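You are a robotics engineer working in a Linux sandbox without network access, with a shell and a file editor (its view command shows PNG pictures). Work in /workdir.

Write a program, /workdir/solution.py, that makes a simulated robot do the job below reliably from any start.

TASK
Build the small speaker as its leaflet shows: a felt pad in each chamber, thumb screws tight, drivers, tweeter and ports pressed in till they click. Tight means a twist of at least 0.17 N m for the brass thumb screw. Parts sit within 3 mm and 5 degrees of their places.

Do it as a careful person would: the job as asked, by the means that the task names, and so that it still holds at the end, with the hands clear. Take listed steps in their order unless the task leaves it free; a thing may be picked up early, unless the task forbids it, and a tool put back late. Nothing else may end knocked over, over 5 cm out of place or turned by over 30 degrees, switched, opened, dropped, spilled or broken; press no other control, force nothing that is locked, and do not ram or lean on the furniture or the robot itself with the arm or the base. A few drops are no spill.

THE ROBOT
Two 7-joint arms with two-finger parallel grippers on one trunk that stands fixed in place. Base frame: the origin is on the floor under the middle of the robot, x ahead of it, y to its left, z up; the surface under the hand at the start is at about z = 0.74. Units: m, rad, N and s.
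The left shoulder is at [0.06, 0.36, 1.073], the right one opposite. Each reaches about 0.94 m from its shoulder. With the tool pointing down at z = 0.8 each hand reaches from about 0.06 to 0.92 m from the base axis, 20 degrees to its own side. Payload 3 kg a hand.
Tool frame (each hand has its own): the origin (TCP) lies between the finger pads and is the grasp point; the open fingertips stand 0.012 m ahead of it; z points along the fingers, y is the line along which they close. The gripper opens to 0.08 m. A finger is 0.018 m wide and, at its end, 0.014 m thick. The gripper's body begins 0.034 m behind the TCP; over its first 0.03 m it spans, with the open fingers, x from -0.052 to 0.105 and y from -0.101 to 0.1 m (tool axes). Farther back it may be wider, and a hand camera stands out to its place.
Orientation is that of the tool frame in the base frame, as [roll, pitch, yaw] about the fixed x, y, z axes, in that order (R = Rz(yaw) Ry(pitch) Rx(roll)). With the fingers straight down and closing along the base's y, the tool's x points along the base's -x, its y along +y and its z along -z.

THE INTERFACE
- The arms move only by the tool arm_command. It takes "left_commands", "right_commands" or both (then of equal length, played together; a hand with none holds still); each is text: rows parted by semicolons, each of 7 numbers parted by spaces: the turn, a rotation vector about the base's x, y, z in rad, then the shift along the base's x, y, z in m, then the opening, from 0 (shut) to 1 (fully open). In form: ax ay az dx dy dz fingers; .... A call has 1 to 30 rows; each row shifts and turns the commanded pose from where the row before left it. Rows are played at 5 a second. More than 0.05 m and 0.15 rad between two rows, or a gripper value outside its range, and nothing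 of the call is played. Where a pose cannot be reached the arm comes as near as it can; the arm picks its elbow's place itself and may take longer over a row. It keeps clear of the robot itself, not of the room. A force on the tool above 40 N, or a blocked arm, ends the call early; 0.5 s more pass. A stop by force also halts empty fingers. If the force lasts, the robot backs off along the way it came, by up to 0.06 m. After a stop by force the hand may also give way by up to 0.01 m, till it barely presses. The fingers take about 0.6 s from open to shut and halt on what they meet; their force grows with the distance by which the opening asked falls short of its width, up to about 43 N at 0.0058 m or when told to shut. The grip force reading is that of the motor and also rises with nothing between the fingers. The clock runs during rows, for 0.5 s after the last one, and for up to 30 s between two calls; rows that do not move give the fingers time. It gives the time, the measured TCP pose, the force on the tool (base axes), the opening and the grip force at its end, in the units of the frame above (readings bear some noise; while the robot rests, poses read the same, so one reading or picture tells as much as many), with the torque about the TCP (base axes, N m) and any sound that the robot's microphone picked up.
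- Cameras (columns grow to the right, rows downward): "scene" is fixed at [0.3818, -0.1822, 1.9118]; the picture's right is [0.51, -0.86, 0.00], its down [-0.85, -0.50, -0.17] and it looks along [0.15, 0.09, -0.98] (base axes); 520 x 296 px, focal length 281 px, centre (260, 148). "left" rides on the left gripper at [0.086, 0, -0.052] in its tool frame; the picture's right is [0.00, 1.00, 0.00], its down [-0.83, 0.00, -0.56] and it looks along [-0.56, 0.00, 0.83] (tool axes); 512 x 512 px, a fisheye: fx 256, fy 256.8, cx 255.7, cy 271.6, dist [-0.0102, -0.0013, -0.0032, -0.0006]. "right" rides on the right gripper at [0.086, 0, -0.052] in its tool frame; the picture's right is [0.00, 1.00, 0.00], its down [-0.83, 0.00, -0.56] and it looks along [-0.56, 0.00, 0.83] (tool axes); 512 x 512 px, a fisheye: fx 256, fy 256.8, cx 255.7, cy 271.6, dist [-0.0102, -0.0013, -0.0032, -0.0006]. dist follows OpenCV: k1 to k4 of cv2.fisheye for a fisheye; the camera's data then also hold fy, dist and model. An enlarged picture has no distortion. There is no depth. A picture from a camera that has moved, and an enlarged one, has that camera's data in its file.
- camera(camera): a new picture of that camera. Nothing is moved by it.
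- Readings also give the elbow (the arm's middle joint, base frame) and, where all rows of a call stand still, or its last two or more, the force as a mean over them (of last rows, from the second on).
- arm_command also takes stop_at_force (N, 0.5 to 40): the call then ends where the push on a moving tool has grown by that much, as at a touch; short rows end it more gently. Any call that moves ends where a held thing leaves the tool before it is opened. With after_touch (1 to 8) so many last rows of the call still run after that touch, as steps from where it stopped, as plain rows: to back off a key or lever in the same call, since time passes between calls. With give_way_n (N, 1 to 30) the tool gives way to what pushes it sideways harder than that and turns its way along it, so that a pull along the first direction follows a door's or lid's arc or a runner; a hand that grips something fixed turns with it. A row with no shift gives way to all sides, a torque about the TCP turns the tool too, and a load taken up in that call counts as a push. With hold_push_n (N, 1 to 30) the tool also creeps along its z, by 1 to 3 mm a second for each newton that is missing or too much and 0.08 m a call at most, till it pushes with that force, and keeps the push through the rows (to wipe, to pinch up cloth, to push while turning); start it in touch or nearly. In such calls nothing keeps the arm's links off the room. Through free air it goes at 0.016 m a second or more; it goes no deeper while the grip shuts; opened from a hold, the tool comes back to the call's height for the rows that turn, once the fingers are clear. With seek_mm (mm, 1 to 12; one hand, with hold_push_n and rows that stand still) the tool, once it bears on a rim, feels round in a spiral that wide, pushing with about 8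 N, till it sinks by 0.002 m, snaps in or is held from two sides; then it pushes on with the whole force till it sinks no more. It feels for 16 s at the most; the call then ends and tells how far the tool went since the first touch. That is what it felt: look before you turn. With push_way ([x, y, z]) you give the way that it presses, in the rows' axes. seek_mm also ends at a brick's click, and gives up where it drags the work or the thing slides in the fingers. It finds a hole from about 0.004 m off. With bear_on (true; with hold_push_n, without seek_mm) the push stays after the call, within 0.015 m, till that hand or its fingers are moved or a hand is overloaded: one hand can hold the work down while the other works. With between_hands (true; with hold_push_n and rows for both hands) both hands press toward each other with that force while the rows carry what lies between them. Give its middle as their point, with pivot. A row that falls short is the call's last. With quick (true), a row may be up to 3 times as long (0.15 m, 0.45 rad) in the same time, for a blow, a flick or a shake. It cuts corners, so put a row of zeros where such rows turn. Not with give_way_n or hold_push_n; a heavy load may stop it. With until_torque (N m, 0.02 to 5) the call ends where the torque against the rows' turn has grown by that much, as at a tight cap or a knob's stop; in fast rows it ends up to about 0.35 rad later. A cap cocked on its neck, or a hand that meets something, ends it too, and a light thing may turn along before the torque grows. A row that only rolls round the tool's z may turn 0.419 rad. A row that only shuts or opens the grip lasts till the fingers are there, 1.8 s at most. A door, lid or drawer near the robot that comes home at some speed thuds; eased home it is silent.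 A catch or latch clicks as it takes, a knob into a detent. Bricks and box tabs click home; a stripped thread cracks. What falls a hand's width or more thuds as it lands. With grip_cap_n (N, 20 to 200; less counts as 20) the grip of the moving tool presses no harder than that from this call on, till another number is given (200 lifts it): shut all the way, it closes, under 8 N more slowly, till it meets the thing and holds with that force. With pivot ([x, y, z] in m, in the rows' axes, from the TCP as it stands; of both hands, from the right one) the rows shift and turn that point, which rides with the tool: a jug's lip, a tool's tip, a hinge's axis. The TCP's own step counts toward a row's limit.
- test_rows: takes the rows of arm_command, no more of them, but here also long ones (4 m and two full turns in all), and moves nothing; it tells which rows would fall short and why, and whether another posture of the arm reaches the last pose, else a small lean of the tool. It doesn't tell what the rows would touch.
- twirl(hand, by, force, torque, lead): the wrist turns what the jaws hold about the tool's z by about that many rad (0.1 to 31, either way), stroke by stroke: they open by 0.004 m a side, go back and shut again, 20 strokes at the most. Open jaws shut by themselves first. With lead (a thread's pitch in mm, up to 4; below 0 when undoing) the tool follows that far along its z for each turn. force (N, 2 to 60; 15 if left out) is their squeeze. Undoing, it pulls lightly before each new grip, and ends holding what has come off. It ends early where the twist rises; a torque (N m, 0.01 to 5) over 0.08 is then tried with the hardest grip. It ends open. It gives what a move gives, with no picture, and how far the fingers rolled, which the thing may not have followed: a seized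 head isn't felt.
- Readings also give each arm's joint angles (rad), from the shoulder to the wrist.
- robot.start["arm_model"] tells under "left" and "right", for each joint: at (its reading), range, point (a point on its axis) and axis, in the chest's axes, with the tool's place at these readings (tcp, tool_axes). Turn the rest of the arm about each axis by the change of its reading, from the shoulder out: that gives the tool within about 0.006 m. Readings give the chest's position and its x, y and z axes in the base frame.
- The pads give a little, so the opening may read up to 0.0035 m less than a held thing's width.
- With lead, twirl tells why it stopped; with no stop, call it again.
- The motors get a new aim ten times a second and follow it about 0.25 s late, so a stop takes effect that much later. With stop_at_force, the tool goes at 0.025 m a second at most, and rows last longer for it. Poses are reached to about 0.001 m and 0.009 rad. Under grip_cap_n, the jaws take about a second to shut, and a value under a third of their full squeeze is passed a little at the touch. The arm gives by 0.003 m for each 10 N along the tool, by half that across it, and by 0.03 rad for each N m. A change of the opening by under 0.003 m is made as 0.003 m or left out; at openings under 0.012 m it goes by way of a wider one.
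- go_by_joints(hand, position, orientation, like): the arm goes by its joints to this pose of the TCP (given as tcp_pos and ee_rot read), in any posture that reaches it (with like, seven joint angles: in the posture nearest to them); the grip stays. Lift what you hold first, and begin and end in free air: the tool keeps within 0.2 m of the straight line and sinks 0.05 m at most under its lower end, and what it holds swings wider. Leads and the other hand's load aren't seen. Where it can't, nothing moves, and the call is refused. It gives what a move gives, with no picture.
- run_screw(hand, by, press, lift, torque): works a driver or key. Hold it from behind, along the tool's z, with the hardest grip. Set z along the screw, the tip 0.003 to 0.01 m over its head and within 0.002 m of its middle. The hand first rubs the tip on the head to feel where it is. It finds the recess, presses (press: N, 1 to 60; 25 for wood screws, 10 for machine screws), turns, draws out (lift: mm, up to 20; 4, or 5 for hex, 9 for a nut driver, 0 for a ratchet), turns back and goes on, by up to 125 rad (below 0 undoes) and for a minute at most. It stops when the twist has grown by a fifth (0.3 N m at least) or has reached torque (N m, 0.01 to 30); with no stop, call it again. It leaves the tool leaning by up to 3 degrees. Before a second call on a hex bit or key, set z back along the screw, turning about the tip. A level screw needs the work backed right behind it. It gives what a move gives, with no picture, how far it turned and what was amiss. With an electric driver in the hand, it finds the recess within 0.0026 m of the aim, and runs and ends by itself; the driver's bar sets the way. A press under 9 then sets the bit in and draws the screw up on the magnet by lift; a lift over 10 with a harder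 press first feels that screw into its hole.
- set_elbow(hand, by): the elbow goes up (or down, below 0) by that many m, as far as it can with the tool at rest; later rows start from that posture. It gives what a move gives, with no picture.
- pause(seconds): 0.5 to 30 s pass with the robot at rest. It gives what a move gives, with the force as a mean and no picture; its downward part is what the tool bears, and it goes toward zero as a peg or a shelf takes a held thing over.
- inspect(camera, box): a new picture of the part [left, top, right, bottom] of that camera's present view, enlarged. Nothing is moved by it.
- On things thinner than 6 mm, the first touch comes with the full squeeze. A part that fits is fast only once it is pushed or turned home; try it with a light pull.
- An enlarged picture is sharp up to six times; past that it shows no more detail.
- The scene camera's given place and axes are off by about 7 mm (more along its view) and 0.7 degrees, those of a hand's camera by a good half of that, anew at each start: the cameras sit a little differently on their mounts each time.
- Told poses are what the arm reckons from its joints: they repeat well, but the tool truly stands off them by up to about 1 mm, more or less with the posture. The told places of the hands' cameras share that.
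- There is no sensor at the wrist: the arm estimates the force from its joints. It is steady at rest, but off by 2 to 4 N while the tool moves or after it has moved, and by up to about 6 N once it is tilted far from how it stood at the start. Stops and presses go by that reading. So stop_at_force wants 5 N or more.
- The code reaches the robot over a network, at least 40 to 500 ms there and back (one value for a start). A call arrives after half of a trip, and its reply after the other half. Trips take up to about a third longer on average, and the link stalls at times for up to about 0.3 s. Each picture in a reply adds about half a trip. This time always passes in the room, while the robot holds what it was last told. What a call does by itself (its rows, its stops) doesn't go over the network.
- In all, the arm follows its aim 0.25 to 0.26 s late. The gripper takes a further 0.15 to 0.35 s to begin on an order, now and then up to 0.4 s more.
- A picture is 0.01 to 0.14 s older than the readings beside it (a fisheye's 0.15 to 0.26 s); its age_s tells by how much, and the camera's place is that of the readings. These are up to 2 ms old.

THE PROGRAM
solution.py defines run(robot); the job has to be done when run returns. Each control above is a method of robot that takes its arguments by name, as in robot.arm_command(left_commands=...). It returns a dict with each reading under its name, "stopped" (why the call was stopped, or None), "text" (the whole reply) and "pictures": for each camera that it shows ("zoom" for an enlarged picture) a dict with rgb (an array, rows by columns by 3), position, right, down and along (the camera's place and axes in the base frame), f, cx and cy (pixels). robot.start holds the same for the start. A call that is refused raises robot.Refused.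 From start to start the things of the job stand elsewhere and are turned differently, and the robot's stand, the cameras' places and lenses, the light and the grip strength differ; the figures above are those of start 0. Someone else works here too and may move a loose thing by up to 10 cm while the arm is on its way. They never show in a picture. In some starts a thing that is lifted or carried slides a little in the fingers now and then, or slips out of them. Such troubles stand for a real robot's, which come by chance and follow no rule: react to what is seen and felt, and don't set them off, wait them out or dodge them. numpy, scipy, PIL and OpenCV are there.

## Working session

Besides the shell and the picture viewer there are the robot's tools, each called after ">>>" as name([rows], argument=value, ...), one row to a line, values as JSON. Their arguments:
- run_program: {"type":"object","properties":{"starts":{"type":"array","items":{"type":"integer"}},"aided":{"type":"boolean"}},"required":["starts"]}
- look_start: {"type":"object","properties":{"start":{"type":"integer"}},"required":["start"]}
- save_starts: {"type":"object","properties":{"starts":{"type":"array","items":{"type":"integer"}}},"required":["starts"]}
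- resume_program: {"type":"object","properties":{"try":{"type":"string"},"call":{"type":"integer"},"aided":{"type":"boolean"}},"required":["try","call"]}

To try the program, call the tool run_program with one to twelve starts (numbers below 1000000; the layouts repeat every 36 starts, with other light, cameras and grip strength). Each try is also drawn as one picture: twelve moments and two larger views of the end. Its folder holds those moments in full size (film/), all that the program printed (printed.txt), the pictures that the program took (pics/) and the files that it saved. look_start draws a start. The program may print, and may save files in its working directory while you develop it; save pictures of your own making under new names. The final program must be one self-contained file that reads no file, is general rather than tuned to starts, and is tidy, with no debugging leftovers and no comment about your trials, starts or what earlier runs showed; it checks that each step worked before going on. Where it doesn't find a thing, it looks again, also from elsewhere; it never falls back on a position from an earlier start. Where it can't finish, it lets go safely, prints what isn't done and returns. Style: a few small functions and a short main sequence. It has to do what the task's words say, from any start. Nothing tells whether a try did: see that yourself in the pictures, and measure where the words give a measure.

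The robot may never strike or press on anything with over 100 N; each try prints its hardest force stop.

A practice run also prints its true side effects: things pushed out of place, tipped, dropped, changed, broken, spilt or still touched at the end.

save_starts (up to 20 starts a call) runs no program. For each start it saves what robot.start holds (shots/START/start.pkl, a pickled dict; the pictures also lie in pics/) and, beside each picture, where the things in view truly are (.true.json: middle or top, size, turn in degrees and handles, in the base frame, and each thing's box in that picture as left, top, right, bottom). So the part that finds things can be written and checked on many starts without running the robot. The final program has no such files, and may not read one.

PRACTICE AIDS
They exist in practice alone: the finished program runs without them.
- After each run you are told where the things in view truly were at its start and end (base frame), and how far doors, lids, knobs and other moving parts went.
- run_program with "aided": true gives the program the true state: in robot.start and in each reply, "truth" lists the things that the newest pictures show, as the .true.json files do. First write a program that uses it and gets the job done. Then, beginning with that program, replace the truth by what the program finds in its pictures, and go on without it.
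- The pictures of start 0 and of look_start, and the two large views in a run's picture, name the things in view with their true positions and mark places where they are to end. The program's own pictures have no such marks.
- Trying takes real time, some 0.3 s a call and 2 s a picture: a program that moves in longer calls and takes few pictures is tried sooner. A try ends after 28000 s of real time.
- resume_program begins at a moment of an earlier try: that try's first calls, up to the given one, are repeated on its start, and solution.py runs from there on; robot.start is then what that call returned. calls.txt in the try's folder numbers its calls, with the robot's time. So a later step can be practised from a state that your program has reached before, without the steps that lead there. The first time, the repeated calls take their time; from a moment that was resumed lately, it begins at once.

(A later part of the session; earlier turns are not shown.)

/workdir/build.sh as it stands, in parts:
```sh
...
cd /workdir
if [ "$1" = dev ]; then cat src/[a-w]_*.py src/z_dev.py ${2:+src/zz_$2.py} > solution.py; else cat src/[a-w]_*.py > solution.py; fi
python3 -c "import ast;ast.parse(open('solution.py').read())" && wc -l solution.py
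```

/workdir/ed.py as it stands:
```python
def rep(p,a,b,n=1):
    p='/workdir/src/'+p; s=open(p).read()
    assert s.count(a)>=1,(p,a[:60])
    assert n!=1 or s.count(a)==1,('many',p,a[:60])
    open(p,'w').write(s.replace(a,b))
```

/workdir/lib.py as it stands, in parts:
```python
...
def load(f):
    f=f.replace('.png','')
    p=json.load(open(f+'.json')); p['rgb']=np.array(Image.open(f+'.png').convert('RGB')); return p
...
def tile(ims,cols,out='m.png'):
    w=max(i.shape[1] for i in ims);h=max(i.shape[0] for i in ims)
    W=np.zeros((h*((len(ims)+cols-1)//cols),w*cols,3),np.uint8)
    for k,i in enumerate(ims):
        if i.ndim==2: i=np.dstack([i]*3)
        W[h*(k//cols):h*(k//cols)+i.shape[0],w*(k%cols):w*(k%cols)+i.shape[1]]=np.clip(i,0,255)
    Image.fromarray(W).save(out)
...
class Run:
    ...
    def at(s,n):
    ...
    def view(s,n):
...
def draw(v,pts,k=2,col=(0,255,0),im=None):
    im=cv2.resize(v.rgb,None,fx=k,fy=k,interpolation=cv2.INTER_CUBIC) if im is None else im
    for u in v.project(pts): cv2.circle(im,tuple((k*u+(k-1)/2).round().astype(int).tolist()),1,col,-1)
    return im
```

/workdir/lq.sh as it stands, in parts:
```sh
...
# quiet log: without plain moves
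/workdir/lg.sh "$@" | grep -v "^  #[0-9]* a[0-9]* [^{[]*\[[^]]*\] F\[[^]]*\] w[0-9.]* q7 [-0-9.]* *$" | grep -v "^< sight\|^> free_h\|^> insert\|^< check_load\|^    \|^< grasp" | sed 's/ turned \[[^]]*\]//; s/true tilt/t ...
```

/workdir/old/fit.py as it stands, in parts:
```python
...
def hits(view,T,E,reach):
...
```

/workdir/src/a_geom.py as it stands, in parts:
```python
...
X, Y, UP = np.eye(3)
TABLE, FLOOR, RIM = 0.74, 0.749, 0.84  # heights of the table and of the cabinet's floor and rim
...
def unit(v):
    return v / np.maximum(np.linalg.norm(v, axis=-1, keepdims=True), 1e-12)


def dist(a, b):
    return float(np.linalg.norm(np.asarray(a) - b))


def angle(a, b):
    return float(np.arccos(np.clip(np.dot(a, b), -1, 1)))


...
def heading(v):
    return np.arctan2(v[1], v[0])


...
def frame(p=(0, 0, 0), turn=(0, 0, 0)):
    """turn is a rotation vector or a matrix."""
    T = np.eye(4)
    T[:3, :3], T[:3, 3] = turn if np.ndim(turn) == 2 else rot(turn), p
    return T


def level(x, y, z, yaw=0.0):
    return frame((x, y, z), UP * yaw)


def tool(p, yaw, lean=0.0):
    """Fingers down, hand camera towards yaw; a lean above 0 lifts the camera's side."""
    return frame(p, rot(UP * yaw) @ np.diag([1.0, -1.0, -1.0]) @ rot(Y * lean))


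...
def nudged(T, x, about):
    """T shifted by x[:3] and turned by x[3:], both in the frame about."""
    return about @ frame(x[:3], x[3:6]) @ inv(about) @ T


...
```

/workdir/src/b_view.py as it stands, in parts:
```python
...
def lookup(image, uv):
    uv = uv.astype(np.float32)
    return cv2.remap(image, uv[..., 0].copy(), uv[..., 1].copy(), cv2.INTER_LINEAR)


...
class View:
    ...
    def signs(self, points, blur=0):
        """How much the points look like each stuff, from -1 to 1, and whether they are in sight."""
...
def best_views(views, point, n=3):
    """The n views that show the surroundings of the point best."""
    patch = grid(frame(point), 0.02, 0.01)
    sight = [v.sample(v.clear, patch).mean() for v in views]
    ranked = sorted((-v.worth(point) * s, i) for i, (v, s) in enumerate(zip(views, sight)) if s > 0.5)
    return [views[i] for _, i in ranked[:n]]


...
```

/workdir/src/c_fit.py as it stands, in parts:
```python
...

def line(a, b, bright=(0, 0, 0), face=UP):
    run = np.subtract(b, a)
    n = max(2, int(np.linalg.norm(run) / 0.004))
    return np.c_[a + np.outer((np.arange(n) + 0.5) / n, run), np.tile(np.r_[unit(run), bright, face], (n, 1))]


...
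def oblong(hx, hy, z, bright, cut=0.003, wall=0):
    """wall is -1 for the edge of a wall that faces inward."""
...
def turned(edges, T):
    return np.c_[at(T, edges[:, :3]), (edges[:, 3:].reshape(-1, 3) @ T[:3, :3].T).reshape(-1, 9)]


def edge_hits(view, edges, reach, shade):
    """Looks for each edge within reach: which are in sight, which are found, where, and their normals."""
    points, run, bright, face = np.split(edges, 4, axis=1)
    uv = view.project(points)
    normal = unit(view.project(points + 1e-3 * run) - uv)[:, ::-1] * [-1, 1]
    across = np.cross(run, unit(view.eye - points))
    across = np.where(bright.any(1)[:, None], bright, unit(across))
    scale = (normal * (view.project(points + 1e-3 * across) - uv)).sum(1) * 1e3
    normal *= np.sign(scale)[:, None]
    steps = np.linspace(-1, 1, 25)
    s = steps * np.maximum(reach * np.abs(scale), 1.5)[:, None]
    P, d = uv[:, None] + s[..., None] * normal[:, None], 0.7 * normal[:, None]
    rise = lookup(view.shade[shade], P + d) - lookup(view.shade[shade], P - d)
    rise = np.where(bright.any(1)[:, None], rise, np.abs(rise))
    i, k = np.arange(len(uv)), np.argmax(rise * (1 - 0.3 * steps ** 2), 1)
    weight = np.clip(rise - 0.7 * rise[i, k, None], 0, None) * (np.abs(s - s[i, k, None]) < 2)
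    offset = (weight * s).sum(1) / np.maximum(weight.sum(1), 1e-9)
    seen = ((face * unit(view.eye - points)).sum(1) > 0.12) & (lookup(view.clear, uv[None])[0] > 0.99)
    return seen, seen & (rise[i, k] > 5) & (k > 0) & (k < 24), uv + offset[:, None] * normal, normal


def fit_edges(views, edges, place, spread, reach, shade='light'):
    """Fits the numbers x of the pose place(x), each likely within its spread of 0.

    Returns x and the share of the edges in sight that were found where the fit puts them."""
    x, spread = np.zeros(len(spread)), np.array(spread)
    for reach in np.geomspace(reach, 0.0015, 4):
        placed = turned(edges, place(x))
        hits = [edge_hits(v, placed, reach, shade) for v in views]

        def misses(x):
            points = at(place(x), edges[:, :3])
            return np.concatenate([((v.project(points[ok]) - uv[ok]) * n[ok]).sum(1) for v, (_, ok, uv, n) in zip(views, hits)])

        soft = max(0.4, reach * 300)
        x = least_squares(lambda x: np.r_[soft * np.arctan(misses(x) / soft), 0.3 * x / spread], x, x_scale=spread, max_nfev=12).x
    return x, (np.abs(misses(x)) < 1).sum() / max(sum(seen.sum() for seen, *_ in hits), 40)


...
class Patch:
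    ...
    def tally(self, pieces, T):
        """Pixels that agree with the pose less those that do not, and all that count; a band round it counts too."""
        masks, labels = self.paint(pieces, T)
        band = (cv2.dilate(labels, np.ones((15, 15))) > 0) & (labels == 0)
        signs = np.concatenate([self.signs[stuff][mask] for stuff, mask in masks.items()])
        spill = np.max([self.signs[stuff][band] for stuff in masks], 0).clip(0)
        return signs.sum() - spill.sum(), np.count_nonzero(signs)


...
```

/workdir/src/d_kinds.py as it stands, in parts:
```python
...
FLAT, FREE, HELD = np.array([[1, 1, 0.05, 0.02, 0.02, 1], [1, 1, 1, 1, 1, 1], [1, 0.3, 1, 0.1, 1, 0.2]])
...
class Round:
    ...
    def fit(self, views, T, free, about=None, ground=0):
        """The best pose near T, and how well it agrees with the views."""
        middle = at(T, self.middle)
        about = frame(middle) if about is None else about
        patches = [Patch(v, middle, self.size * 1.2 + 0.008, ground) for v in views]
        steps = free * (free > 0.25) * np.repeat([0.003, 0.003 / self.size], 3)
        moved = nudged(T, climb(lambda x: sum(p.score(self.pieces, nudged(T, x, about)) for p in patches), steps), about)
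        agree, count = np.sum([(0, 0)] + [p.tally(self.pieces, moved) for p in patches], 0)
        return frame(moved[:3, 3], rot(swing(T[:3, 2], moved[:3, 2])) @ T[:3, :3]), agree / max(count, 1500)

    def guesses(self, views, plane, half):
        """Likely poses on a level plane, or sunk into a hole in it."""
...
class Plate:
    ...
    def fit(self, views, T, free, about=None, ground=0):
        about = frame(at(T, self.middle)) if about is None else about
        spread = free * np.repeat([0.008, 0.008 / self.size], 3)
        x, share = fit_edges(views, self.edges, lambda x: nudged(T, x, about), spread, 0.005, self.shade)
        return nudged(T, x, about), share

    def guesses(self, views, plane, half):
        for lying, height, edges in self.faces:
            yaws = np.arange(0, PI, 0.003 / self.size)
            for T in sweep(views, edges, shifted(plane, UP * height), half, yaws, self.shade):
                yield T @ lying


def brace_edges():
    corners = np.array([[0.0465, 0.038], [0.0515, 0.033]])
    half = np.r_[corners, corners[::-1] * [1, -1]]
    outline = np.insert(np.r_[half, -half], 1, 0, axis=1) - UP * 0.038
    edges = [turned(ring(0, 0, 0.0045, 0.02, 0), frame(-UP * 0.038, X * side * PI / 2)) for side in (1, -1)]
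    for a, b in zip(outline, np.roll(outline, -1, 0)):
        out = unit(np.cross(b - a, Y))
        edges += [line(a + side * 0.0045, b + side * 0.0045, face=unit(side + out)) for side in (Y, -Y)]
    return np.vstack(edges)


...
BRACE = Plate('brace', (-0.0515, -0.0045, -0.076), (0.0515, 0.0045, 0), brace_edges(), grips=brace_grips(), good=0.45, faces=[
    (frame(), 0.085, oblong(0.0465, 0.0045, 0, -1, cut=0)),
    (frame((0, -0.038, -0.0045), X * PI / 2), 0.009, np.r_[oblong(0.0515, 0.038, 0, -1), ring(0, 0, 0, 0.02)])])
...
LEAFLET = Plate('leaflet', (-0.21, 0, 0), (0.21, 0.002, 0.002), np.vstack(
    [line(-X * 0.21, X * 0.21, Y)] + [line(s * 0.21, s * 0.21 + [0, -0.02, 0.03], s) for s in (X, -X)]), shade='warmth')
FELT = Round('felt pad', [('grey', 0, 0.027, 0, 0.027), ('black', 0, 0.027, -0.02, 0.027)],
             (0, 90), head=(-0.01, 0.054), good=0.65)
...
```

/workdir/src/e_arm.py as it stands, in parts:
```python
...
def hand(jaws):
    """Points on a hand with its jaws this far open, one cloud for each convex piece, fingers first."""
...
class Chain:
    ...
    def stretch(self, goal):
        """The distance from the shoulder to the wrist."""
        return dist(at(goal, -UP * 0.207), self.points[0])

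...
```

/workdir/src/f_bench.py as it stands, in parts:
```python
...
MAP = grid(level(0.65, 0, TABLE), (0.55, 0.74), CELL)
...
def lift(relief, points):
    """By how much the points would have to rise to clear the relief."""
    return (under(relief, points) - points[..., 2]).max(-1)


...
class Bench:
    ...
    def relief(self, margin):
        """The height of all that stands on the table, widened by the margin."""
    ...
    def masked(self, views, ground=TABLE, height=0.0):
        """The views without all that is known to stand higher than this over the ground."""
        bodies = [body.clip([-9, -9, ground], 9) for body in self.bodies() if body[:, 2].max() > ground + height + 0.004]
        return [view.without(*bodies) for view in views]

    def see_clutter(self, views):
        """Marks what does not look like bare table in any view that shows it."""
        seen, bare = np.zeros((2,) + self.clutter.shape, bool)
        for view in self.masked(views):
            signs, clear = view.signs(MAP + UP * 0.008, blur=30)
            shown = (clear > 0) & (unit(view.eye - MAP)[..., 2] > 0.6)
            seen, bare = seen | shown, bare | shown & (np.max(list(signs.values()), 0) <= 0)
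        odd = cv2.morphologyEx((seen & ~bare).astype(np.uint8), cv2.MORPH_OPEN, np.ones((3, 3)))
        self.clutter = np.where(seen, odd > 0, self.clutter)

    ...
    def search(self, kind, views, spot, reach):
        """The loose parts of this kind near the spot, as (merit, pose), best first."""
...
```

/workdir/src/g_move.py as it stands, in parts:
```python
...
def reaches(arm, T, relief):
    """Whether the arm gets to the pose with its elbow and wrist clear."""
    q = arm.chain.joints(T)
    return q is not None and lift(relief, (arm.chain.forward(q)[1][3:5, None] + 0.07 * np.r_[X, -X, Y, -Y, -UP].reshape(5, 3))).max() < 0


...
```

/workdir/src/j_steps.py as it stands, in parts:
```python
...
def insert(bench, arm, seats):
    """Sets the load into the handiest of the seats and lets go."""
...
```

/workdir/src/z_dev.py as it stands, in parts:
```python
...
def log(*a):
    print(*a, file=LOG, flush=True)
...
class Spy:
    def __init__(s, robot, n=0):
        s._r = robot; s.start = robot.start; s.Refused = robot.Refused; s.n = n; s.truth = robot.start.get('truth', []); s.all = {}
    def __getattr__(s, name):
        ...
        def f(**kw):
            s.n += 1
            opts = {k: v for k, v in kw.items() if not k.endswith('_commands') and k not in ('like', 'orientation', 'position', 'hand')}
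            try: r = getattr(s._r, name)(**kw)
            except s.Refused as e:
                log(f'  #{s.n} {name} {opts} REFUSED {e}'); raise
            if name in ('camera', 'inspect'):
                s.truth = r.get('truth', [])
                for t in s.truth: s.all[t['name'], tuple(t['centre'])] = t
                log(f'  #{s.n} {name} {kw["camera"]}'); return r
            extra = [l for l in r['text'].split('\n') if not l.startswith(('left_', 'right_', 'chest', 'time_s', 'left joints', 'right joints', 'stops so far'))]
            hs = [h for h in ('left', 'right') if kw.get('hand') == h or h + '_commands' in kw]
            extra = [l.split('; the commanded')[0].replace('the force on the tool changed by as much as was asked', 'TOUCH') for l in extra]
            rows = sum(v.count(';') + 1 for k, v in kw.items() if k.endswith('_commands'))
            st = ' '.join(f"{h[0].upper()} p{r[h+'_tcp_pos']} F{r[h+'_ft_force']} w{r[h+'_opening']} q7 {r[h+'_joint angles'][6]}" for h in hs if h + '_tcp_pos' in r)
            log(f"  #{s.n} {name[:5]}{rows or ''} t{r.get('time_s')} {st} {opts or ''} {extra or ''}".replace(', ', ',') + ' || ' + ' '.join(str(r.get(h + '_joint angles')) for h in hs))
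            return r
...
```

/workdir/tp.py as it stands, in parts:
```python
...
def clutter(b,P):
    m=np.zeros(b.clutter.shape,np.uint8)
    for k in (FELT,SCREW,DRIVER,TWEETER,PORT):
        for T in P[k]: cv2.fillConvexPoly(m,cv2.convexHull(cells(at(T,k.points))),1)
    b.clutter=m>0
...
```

View /workdir/m.png

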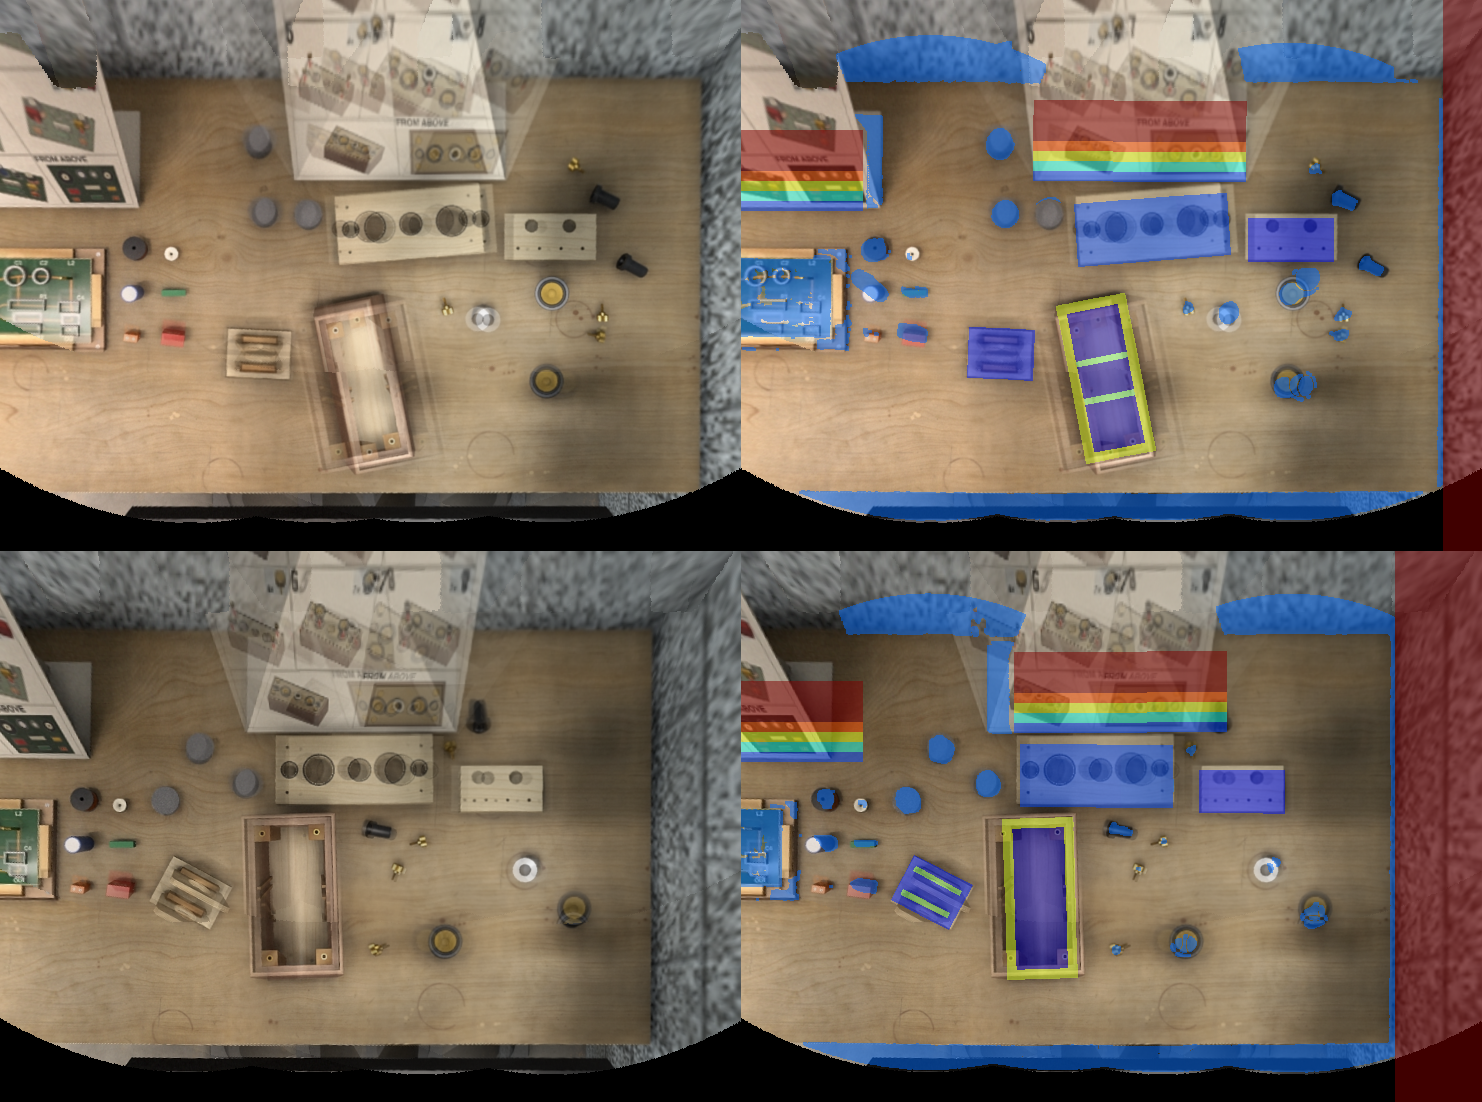

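```bash
cd /workdir; cat > t23.py <<'E'
from lib import *
r=Run(15,10); b=r.at(126)
for p in ((0.7673,0.1238,0.76),(0.911,0.223,0.76)):
    T=frame(p); b.clutter[np.linalg.norm(MAP[..., :2] - T[:2,3], axis=2) < 0.036] = False
    tight=b.relief(0.003); arm=b.arms[0]
    res=[]
    for g in FELT.grips:
        P=T@g.G; H=hand(g.jaws); l=[lift(tight,at(P,h)) for h in H]
        res.append((max(l),np.degrees(heading(P[:3,0])),np.degrees(angle(P[:3,2],-UP)),arm.chain.stretch(P),int(np.argmax(l)),reaches(arm,P,tight)))
    for x in sorted(x for x in res if x[3]<0.81)[:8]: print(np.round(x,3))
    print()
E
python3 t23.py
```

```text
[   0.03  -150.      10.       0.779    1.       1.   ]
[   0.03  -150.      20.       0.805    1.       0.   ]
[   0.031 -165.       0.       0.754    1.       1.   ]
[   0.031 -150.       0.       0.754    1.       1.   ]
[ 0.031 30.     0.     0.754  0.     1.   ]
[  0.031 165.      0.      0.754   1.      1.   ]
[  0.031 180.      0.      0.754   1.      1.   ]
[ 0.031 30.    10.     0.779 10.     1.   ]

[  0.007 135.     30.      0.79   10.      0.   ]
[  0.009 -45.     40.      0.772   7.      1.   ]
[  0.013 -60.     40.      0.799   6.      0.   ]
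[  0.018 -30.     40.      0.753   6.      0.   ]
[  0.02  -30.     30.      0.776   6.      0.   ]
[  0.02  150.     30.      0.776   6.      1.   ]
[  0.027 120.     40.      0.799  10.      0.   ]
[  0.027 135.     40.      0.772  10.      1.   ]
```

```bash
cd /workdir; python3 - <<'E'
from ed import rep
rep('c_fit.py','''def line(a, b, bright=(0, 0, 0), face=UP):
    run = np.subtract(b, a)
    n = max(2, int(np.linalg.norm(run) / 0.004))''','''def line(a, b, bright=(0, 0, 0), face=UP, step=0.004):
    run = np.subtract(b, a)
    n = max(2, int(np.linalg.norm(run) / step))''')
rep('c_fit.py','''    """Looks for each edge within reach: which are in sight, which are found, where, and their normals."""''',
'''    """Looks for each edge within reach: which are in sight, which are found, where, their normals, and how many face the view."""''')
rep('c_fit.py','''    seen = ((face * unit(view.eye - points)).sum(1) > 0.12) & (lookup(view.clear, uv[None])[0] > 0.99)
    return seen, seen & (rise[i, k] > 5) & (k > 0) & (k < 24), uv + offset[:, None] * normal, normal
''','''    facing = (face * unit(view.eye - points)).sum(1) > 0.12
    seen = facing & (lookup(view.clear, uv[None])[0] > 0.99)
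    return seen, seen & (rise[i, k] > 5) & (k > 0) & (k < 24), uv + offset[:, None] * normal, normal, facing.sum()
''')
rep('c_fit.py','''    x, spread = np.zeros(len(spread)), np.array(spread)
''','''    x, spread = np.zeros(len(spread)), np.array(spread)
    if not views:
        return x, 0
''')
rep('c_fit.py',"for v, (_, ok, uv, n) in zip(views, hits)])","for v, (_, ok, uv, n, _) in zip(views, hits)])")
rep('c_fit.py',"max(sum(seen.sum() for seen, *_ in hits), 40)","max(sum(hit[0].sum() for hit in hits), 0.6 * hits[0][4], 20)")
rep('c_fit.py','''"""Pixels that agree with the pose less those that do not, and all that count; a band round it counts too."""''',
'''"""Pixels that agree with the pose less those that do not (in a band round it, too), those in sight, and all."""''')
rep('c_fit.py',"np.count_nonzero(signs)\n","np.count_nonzero(signs), len(signs)\n")
rep('d_kinds.py','''        agree, count = np.sum([(0, 0)] + [p.tally(self.pieces, moved) for p in patches], 0)
''','''        agree, seen, area = np.array([(0, 0, 2)] + [p.tally(self.pieces, moved) for p in patches]).T
''')
rep('d_kinds.py',"agree / max(count, 1500)","agree.sum() / max(seen.sum(), 0.6 * area.max())")
rep('d_kinds.py','''        edges += [line(a + side * 0.0045, b + side * 0.0045, face=unit(side + out)) for side in (Y, -Y)]
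''','''        edges += [line(a + side * 0.0045, b + side * 0.0045, face=unit(side + out), step=0.006) for side in (Y, -Y)]
        edges += [line(end - Y * 0.003, end + Y * 0.003, face=out, step=0.0014) for end in (a, b)]
''')
rep('f_bench.py',"np.max(list(signs.values()), 0) <= 0","np.max(list(signs.values()), 0) < 0")
E
cat > t24.py <<'E'
from lib import *
# in-hand brace
for s,calls in ((12,(48,55,69,103,127,141,171)),(10,(49,80,104)),(3,(49,))):
    r=Run(15,s); ims=[]
    for n in calls:
        r.at(n); n=min(k for k in r.files if k>=n); v=r.view(n)
        i=[i for i,l in enumerate(r.log) if l.startswith(f'  #{n} ')][0]
        prev=[l for l in r.log[:i] if l.startswith(('< grasp','< check_load'))][-1]; nxt=r.log[i+1]; res=r.log[i+2]
        if not res.startswith('< check_load'): print('skip',n); continue
        def pose(l):
            p,z=[np.array(x.split(),float) for x in re.findall(r'(?:held|z) \[([^]]*)\]',l)]
            z=unit(z); x=unit(np.cross(Y,z)); return frame(p,np.c_[x,np.cross(z,x),z])
        old=v.tool@pose(res); err=np.array(re.search(r'err \[([^]]*)\]',res)[1].split(),float)/1000
        true=at(old,BRACE.middle)-err
        T0=v.tool@pose([l for l in r.log[:i] if l.startswith('< grasp')][-1])
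        T,m=BRACE.fit([v],T0,HELD,about=v.tool)
        f=lambda T:(v.tool[:3,:3].T@(at(T,BRACE.middle)-true)*1000).round(1)
        print(s,n,'nominal',f(T0),'old',f(old),'new',f(T),round(m,2),'tilt',round(np.degrees(angle(T[:3,2],UP)),1),re.search('true tilt \d+',res)[0])
        E=turned(BRACE.edges,T); seen=edge_hits(v,E,0.002,'light')[0]
        ims.append(draw(v,E[seen,:3],3)[480:1260,620:950])
    if s==12: tile(ims,7)
E
python3 t24.py 2>&1 | grep -v Warn
```

```text
  print(s,n,'nominal',f(T0),'old',f(old),'new',f(T),round(m,2),'tilt',round(np.degrees(angle(T[:3,2],UP)),1),re.search('true tilt \d+',res)[0])
12 48 nominal [-3.3  1.1  0.5] old [-8.1 -2.6 -7.2] new [-1.7 -2.1 -0.9] 0.56 tilt 1.0 true tilt 0
12 55 nominal [-5.1  1.7  1.4] old [-1.2 -2.5 -8. ] new [-1.7 -0.6 -7.4] 0.62 tilt 9.1 true tilt 13
12 69 nominal [-9.6  1.3  3. ] old [-1.6 -1.4 -7.9] new [-0.1 -1.5 -4.7] 0.71 tilt 19.3 true tilt 22
12 103 nominal [-1.2 -0.3 -2.5] old [-2.1 -0.7  0.3] new [-2.  -0.4  1.1] 0.66 tilt 1.2 true tilt 0
12 127 nominal [-3.3  1.2  1.3] old [-6.2 -2.9 -5.9] new [-2.9 -2.6  2.4] 0.56 tilt 1.3 true tilt 0
12 141 nominal [-6.8  0.4  3.1] old [-3.  -3.2 -5.1] new [-0.6 -1.5 -1.8] 0.45 tilt 6.7 true tilt 0
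12 171 nominal [-1.3 -0.  -1.1] old [-2.8 -0.2 -1.1] new [-2.2 -0.2  1.4] 0.63 tilt 1.1 true tilt 0
10 49 nominal [-2.8 -0.1 -2.5] old [0.3 2.  1.1] new [-1.4  1.   1.1] 0.68 tilt 3.2 true tilt 1
10 80 nominal [ 0.2  0.2 -1.1] old [-0.9  1.6  6.2] new [-3.3  1.2  1.4] 0.66 tilt 0.5 true tilt 1
10 104 nominal [-4.5 -0.4 -4.8] old [0.6 1.8 1. ] new [-2.5  1.1 -0.7] 0.68 tilt 0.3 true tilt 1
3 49 nominal [ 1.1 -0.3  7.1] old [ 0.1 -1.4  1.1] new [ 0.6  0.9 -1.1] 0.6 tilt 2.3 true tilt 3
```

View /workdir/m.png

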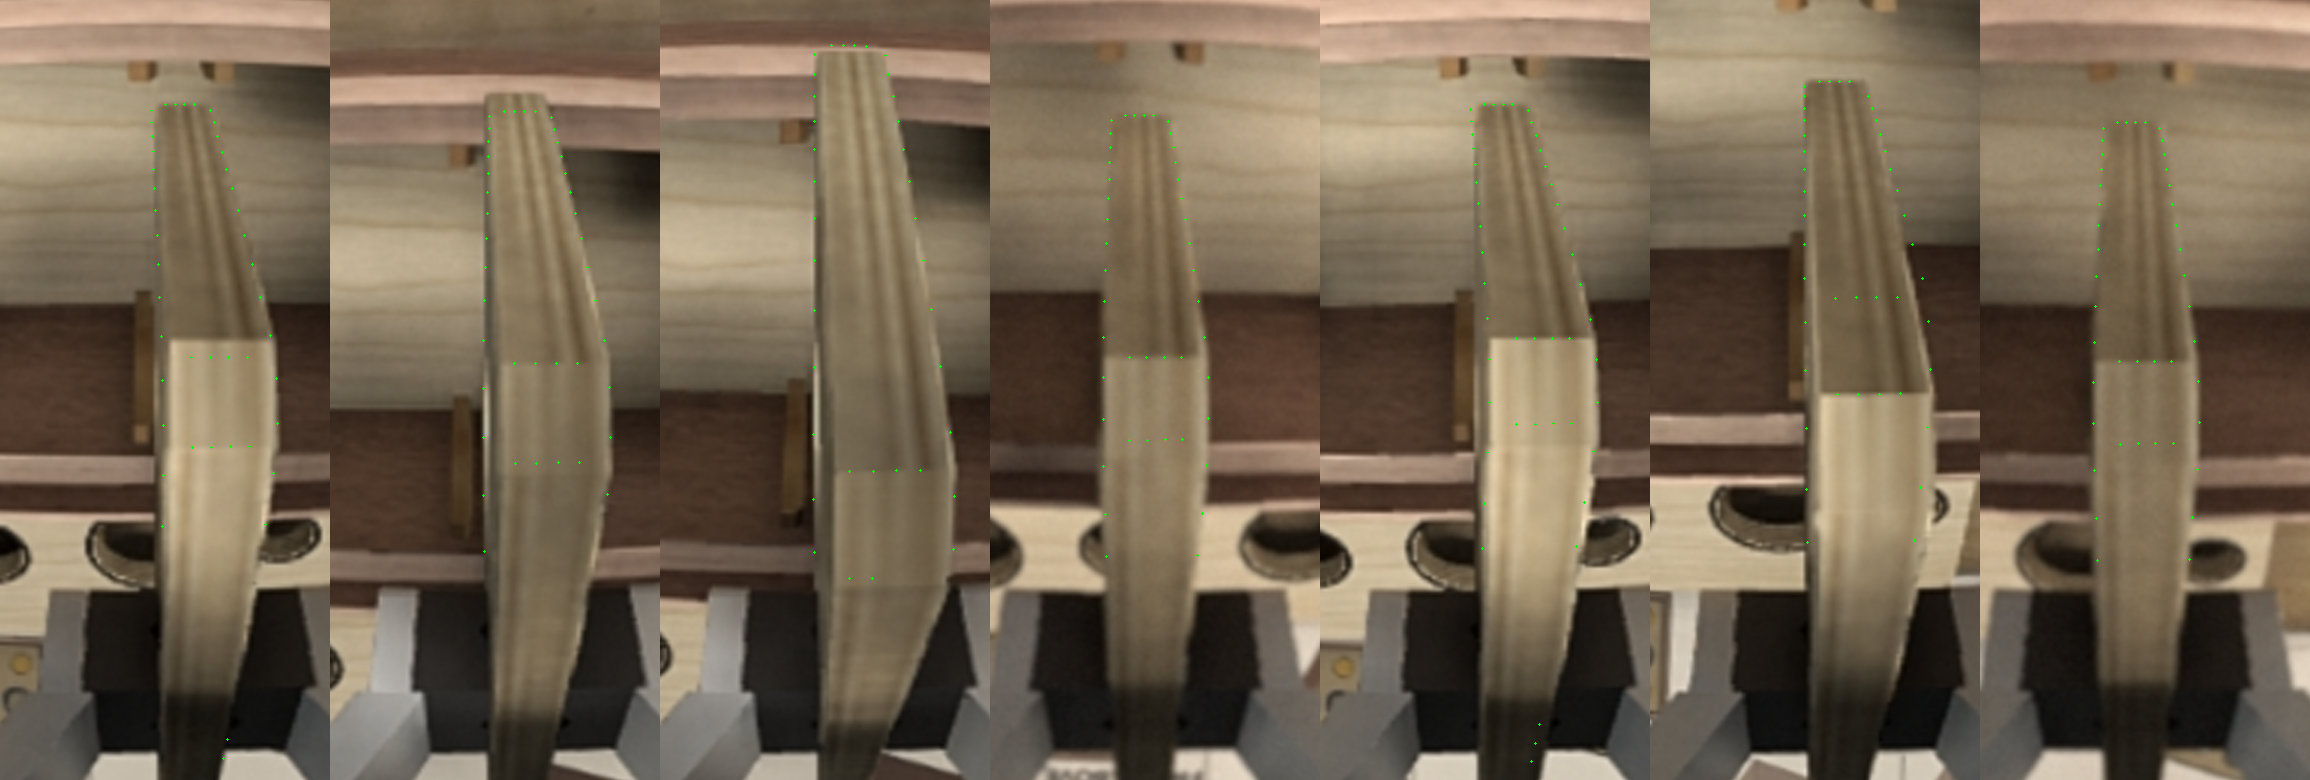

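```bash
cd /workdir; sed -i "s|        print(s,n,'nominal',f(T0).*|        g=lambda p:(at(inv(v.tool),p)*1000).round(1); print(s,n,v.arm.side[0],'true',g(true),'nominal',g(at(T0,BRACE.middle)),'fit',g(at(T,BRACE.middle)),'top',g(T[:3,3]),round(m,2),v.camera.mount)|" t24.py; python3 t24.py 2>&1 | grep -v Warn; grep "calibrate" runs/015_start1[02]/log.txt | cut -c1-220
```

```text
12 48 l true [ 2.3  0.  32.4] nominal [-1.   1.1 32.9] fit [ 0.6 -2.1 31.5] top [-0.  -1.7 -6.5] 0.56 [-0.0057 -0.001  -0.0007  0.0088  0.0009  0.001 ]
12 55 l true [ 4.1 -0.6 31.5] nominal [-1.   1.1 32.9] fit [ 2.4 -1.2 24. ] top [  3.4  -2.  -13.9] 0.62 [-0.0057 -0.001  -0.0007  0.0088  0.0009  0.001 ]
12 69 l true [ 8.6 -0.2 29.9] nominal [-1.   1.1 32.9] fit [ 8.6 -1.7 25.2] top [  1.5  -1.9 -12.2] 0.71 [-0.0057 -0.001  -0.0007  0.0088  0.0009  0.001 ]
12 103 r true [ 1.5 -0.3 34.5] nominal [ 0.3 -0.5 32. ] fit [-0.5 -0.7 35.6] top [-0.6 -0.  -2.4] 0.66 [-0.001  -0.0029 -0.001  -0.0004  0.0043  0.0026]
12 127 l true [ 2.8 -0.6 31.7] nominal [-0.5  0.6 33. ] fit [-0.1 -3.2 34.1] top [-0.3 -2.3 -3.9] 0.56 [-0.0057 -0.001  -0.0007  0.0088  0.0009  0.001 ]
12 141 l true [ 6.4  0.2 29.9] nominal [-0.5  0.6 33. ] fit [ 5.8 -1.4 28.1] top [ 6.6 -1.6 -9.9] 0.45 [-0.0057 -0.001  -0.0007  0.0088  0.0009  0.001 ]
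12 171 r true [ 0.8 -0.1 33.7] nominal [-0.4 -0.1 32.6] fit [-1.4 -0.2 35.1] top [-1.1  0.3 -2.9] 0.63 [-0.001  -0.0029 -0.001  -0.0004  0.0043  0.0026]
10 49 l true [ 3.9  0.6 34.2] nominal [ 1.1  0.4 31.7] fit [ 2.5  1.5 35.2] top [ 0.6  1.2 -2.7] 0.68 [ 0.      0.0023 -0.0127 -0.0022 -0.0018 -0.0009]
10 80 l true [-1.5  0.1 32.1] nominal [-1.3  0.3 31. ] fit [-4.8  1.3 33.4] top [-4.8  1.4 -4.6] 0.66 [ 0.      0.0023 -0.0127 -0.0022 -0.0018 -0.0009]
10 104 l true [ 4.5  0.9 36.3] nominal [ 0.   0.5 31.5] fit [ 2.   2.  35.6] top [ 2.1  2.  -2.4] 0.68 [ 0.      0.0023 -0.0127 -0.0022 -0.0018 -0.0009]
3 49 l true [ 1.3  0.2 24.5] nominal [ 2.4 -0.2 31.6] fit [ 1.9  1.1 23.3] top [  3.6   1.4 -14.6] 0.6 [ 0.0062 -0.0018 -0.0026 -0.0023  0.0019  0.0033]
runs/015_start10/log.txt:< calibrate 5s right [ 0.0052 -0.0036 -0.001   0.0083 -0.0085 -0.0055] [0.4427 0.0101 0.84  ] yaw 11.0 tilt 0 [err [ 0.7  1.1 -0. ] true tilt 0 yaw -169.0]
runs/015_start10/log.txt:< calibrate 5s left [ 0.      0.0023 -0.0127 -0.0022 -0.0018 -0.0009] [0.4438 0.0109 0.84  ] yaw 11.1 tilt 0 [err [ 1.8  1.9 -0. ] true tilt 0 yaw -169.0]
runs/015_start12/log.txt:< calibrate 5s right [-0.001  -0.0029 -0.001  -0.0004  0.0043  0.0026] [0.5903 0.0387 0.84  ] yaw 89.5 tilt 0 [err [ 1.3 -0.3 -0. ] true tilt 0 yaw -90.0]
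runs/015_start12/log.txt:< calibrate 5s left [-0.0057 -0.001  -0.0007  0.0088  0.0009  0.001 ] [0.5905 0.0374 0.84  ] yaw 90.1 tilt 0 [err [ 1.5 -1.6 -0. ] true tilt 0 yaw -90.0]
```

```bash
cd /workdir; python3 - <<'E'
import json
print([t['size'] for t in json.load(open('shots/0/pics/000_scene.true.json'))['things'] if 'brace' in t['name']][0])
E
cat > t25.py <<'E'
from lib import *
D=[]
for s,calls in ((12,(48,55,69,103,127,141,171)),(10,(49,80,104)),(3,(49,))):
    r=Run(15,s)
    for n in calls:
        r.at(n); n=min(k for k in r.files if k>=n); v=r.view(n)
        i=[i for i,l in enumerate(r.log) if l.startswith(f'  #{n} ')][0]; res=r.log[i+2]
        def pose(l):
            p,z=[np.array(x.split(),float) for x in re.findall(r'(?:held|z) \[([^]]*)\]',l)]
            z=unit(z); x=unit(np.cross(Y,z)); return frame(p,np.c_[x,np.cross(z,x),z])
        err=np.array(re.search(r'err \[([^]]*)\]',res)[1].split(),float)/1000
        D.append((v,v.tool@pose([l for l in r.log[:i] if l.startswith('< grasp')][-1]),at(v.tool@pose(res),BRACE.middle)-err))
def model(c,t):
    corners = np.array([[0.0515-c, 0.038], [0.0515, 0.038-c]])
    half = np.r_[corners, corners[::-1] * [1, -1]]
    outline = np.insert(np.r_[half, -half], 1, 0, axis=1) - UP * 0.038
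    edges = []
    for a, b in zip(outline, np.roll(outline, -1, 0)):
        out = unit(np.cross(b - a, Y))
        edges += [line(a + side * t, b + side * t, face=unit(side*0.3 + out), step=0.006) for side in (Y, -Y)]
        edges += [line(end - Y * 0.003, end + Y * 0.003, face=out, step=0.0014) for end in (a, b)]
    return np.vstack(edges)
for c in (0.005,0.006,0.007):
  for t in (0.0045,):
    BRACE.edges=model(c,t); E=[];M=[]
    for v,T0,true in D:
        starts=[np.zeros(6)]+[s*np.eye(6)[k]*a for k,a in((0,.005),(2,.005),(4,.15),(4,.3)) for s in(1,-1)]
        T,m=max((BRACE.fit([v],nudged(T0,x,v.tool),HELD,about=v.tool) for x in starts),key=lambda f:f[1])
        E.append(v.tool[:3,:3].T@(at(T,BRACE.middle)-true)*1000); M.append(m)
    E=np.array(E); print(c,t,np.round(M,2),'\n x',E[:,0].round(1),'\n z',E[:,2].round(1))
E
python3 t25.py
```

```text
[0.103, 0.009, 0.076]
0.005 0.0045 [0.61 0.69 0.65 0.66 0.6  0.67 0.63 0.68 0.67 0.68 0.72] 
 x [-2.4 -2.3 -0.1 -2.  -2.9 -2.2 -2.2 -1.4 -4.4 -2.5  0.2] 
 z [ 1.8 -8.7 -4.7  1.1  2.3 -1.7  1.4  1.1  8.5 -0.7  0.6]
0.006 0.0045 [0.76 0.66 0.65 0.62 0.62 0.6  0.62 0.7  0.68 0.71 0.85] 
 x [-1.2 -0.1 -0.7 -1.6 -1.5 -2.7 -3.4 -1.2 -2.8 -2.   0.5] 
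 z [-1.2 -5.4 -0.2  0.5 -1.3  5.5 -1.3  1.7  0.2 -1.1  0.1]
0.007 0.0045 [0.69 0.7  0.6  0.63 0.63 0.59 0.65 0.62 0.62 0.75 0.74] 
 x [-4.9  0.2 -0.6 -1.4 -2.6 -1.3 -3.  -2.  -6.1 -1.5  0.6] 
 z [ 9.6 -5.8  0.7  0.4  2.2 -3.3 -2.6  0.9  9.7 -1.4 -0. ]
```

```bash
cd /workdir; python3 - <<'E'
from ed import rep
rep('d_kinds.py',"[[0.0465, 0.038], [0.0515, 0.033]]","[[0.0455, 0.038], [0.0515, 0.032]]")
rep('d_kinds.py',"oblong(0.0465, 0.0045, 0, -1, cut=0)","oblong(0.0455, 0.0045, 0, -1, cut=0)")
rep('d_kinds.py',"face=unit(side + out), step=0.006)","face=unit(0.5 * side + out), step=0.006)")
rep('z_dev.py',"""s.truth = r.get('truth', [])
""","""s.truth = r.get('truth', []); s.truths[s.n] = s.truth; pickle.dump(s.truths, open('truths.pkl', 'wb'))
""")
rep('z_dev.py',"s.all = {}","s.all = {}; s.truths = {}")
rep('z_dev.py',"""' '.join(str(r.get(h + '_joint angles')) for h in hs))""","""' '.join(str(r.get(h + '_joint angles')) + ' || rot' + str(r.get(h + '_ee_rot')) + ' g' + str(r.get(h + '_gripper_force')) + ' M' + str(r.get(h + '_wrist_torque')) for h in hs))""")
E
cat > t26.py <<'E'
from lib import *
for s in (3,10,12):
    r=Run(15,s); b=r.at(35); V=[r.view(k) for k in sorted(r.files)[:8]]
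    b.tall=[]; b.leads={}; b.blocks=[]; V=b.masked(V)
    for slope in (1.3,1.5,1.7,1.9):
        LEAFLET.edges=np.vstack([line(-X * 0.21, X * 0.21, Y,step=0.008)] + [line(k * 0.21, k * 0.21 + np.array([0, -1, slope])*0.05, k) for k in (X, -X)])
        out=[]
        for y,h in ((0,0.2),(0.7,0.2)):
            t0=time.time()
            G=list(islice(LEAFLET.guesses(V,level(0.88,y,TABLE),(0.12,h)),1))
            F=[LEAFLET.fit(best_views(V,T[:3,3]-Y*(y>0)*0.15),T@frame(X*d),FLAT)[::-1] for T in G for d in np.arange(-.12,.121,.008)]
            F.sort(key=lambda f:-f[0]); sec=[f for f in F if dist(f[1][:3,3],F[0][1][:3,3])>.01][0]
            out.append(f"{F[0][0]:.2f} {F[0][1][:3,3].round(3)} {np.degrees(heading(F[0][1][:3,0])):.0f} (2nd {sec[0]:.2f}) g {G[0][:2,3].round(3)} {time.time()-t0:.0f}s")
        print(s,slope,' | '.join(out))
E
python3 t26.py
```

```text
3 1.3 0.39 [0.836 0.044 0.74 ] 89 (2nd 0.37) g [0.838 0.036] 9s | 0.76 [0.786 0.771 0.742] 89 (2nd 0.73) g [0.788 0.77 ] 8s
3 1.5 0.42 [0.835 0.038 0.741] 89 (2nd 0.37) g [0.838 0.036] 9s | 0.78 [0.786 0.769 0.742] 89 (2nd 0.78) g [0.788 0.77 ] 9s
3 1.7 0.68 [0.832 0.039 0.745] 89 (2nd 0.35) g [0.838 0.036] 10s | 0.77 [0.788 0.772 0.741] 90 (2nd 0.76) g [0.788 0.77 ] 10s
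3 1.9 0.67 [0.834 0.039 0.742] 89 (2nd 0.29) g [0.838 0.036] 10s | 0.77 [0.786 0.76  0.743] 89 (2nd 0.74) g [0.788 0.77 ] 9s
10 1.3 0.66 [ 0.839 -0.066  0.74 ] 90 (2nd 0.65) g [ 0.84  -0.058] 9s | 0.72 [0.785 0.681 0.741] 90 (2nd 0.60) g [0.786 0.672] 9s
10 1.5 0.67 [ 0.838 -0.056  0.742] 90 (2nd 0.64) g [ 0.84  -0.058] 10s | 0.74 [0.785 0.677 0.741] 90 (2nd 0.57) g [0.786 0.672] 9s
10 1.7 0.71 [ 0.836 -0.057  0.745] 89 (2nd 0.52) g [ 0.84  -0.058] 9s | 0.79 [0.785 0.674 0.741] 90 (2nd 0.57) g [0.786 0.672] 9s
10 1.9 0.80 [ 0.837 -0.058  0.743] 90 (2nd 0.52) g [ 0.84  -0.058] 9s | 0.79 [0.785 0.671 0.741] 90 (2nd 0.55) g [0.786 0.672] 7s
12 1.3 0.63 [0.84  0.044 0.74 ] 90 (2nd 0.61) g [0.84  0.038] 7s | 0.75 [0.782 0.777 0.739] 90 (2nd 0.74) g [0.782 0.77 ] 5s
12 1.5 0.64 [0.84  0.043 0.741] 90 (2nd 0.56) g [0.84  0.038] 6s | 0.77 [0.782 0.774 0.739] 90 (2nd 0.72) g [0.782 0.77 ] 5s
12 1.7 0.77 [0.837 0.038 0.745] 90 (2nd 0.56) g [0.84  0.038] 6s | 0.84 [0.781 0.77  0.739] 90 (2nd 0.69) g [0.782 0.77 ] 9s
12 1.9 0.82 [0.838 0.037 0.743] 90 (2nd 0.50) g [0.84  0.038] 9s | 0.82 [0.782 0.768 0.739] 90 (2nd 0.68) g [0.782 0.77 ] 9s
```

```bash
cd /workdir; sed -i 's/for slope in (1.3,1.5,1.7,1.9)/for slope in (2.0,2.14,2.3,2.5)/; s/for d in np.arange(-.12,.121,.008)/for d in (0,0.06)/; s/; sec=\[f for f in F if dist(f\[1\]\[:3,3\],F\[0\]\[1\]\[:3,3\])>.01\]\[0\]/; sec=F[1]/; s/-Y\*(y>0)\*0.15//' t26.py; python3 t26.py
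```

```text
3 2.0 0.64 [0.835 0.039 0.742] 89 (2nd 0.25) g [0.838 0.036] 6s | 0.83 [0.787 0.769 0.741] 89 (2nd 0.59) g [0.788 0.77 ] 5s
3 2.14 0.58 [0.836 0.039 0.74 ] 89 (2nd 0.27) g [0.838 0.036] 6s | 0.80 [0.786 0.766 0.741] 89 (2nd 0.66) g [0.788 0.77 ] 5s
3 2.3 0.51 [0.837 0.039 0.74 ] 89 (2nd 0.24) g [0.838 0.036] 5s | 0.74 [0.787 0.768 0.741] 89 (2nd 0.56) g [0.788 0.77 ] 5s
3 2.5 0.45 [0.836 0.039 0.74 ] 89 (2nd 0.25) g [0.838 0.036] 5s | 0.71 [0.787 0.767 0.741] 89 (2nd 0.55) g [0.788 0.77 ] 5s
10 2.0 0.77 [ 0.838 -0.058  0.742] 90 (2nd 0.46) g [ 0.84  -0.058] 5s | 0.82 [0.785 0.67  0.743] 90 (2nd 0.59) g [0.786 0.672] 5s
10 2.14 0.75 [ 0.839 -0.058  0.741] 90 (2nd 0.48) g [ 0.84  -0.058] 5s | 0.79 [0.785 0.67  0.742] 90 (2nd 0.58) g [0.786 0.672] 5s
10 2.3 0.73 [ 0.839 -0.058  0.741] 90 (2nd 0.47) g [ 0.84  -0.058] 5s | 0.72 [0.785 0.669 0.742] 90 (2nd 0.49) g [0.786 0.672] 5s
10 2.5 0.69 [ 0.839 -0.058  0.74 ] 90 (2nd 0.46) g [ 0.84  -0.058] 5s | 0.67 [0.785 0.669 0.742] 90 (2nd 0.47) g [0.786 0.672] 5s
12 2.0 0.76 [0.839 0.036 0.742] 90 (2nd 0.49) g [0.84  0.038] 4s | 0.73 [0.782 0.768 0.739] 90 (2nd 0.62) g [0.782 0.77 ] 4s
12 2.14 0.75 [0.839 0.036 0.741] 90 (2nd 0.46) g [0.84  0.038] 4s | 0.71 [0.782 0.764 0.739] 90 (2nd 0.63) g [0.782 0.77 ] 4s
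12 2.3 0.72 [0.84  0.037 0.74 ] 90 (2nd 0.41) g [0.84  0.038] 4s | 0.66 [0.782 0.768 0.739] 90 (2nd 0.62) g [0.782 0.77 ] 4s
12 2.5 0.66 [0.84  0.037 0.74 ] 90 (2nd 0.40) g [0.84  0.038] 4s | 0.63 [0.782 0.767 0.739] 90 (2nd 0.57) g [0.782 0.77 ] 4s
```

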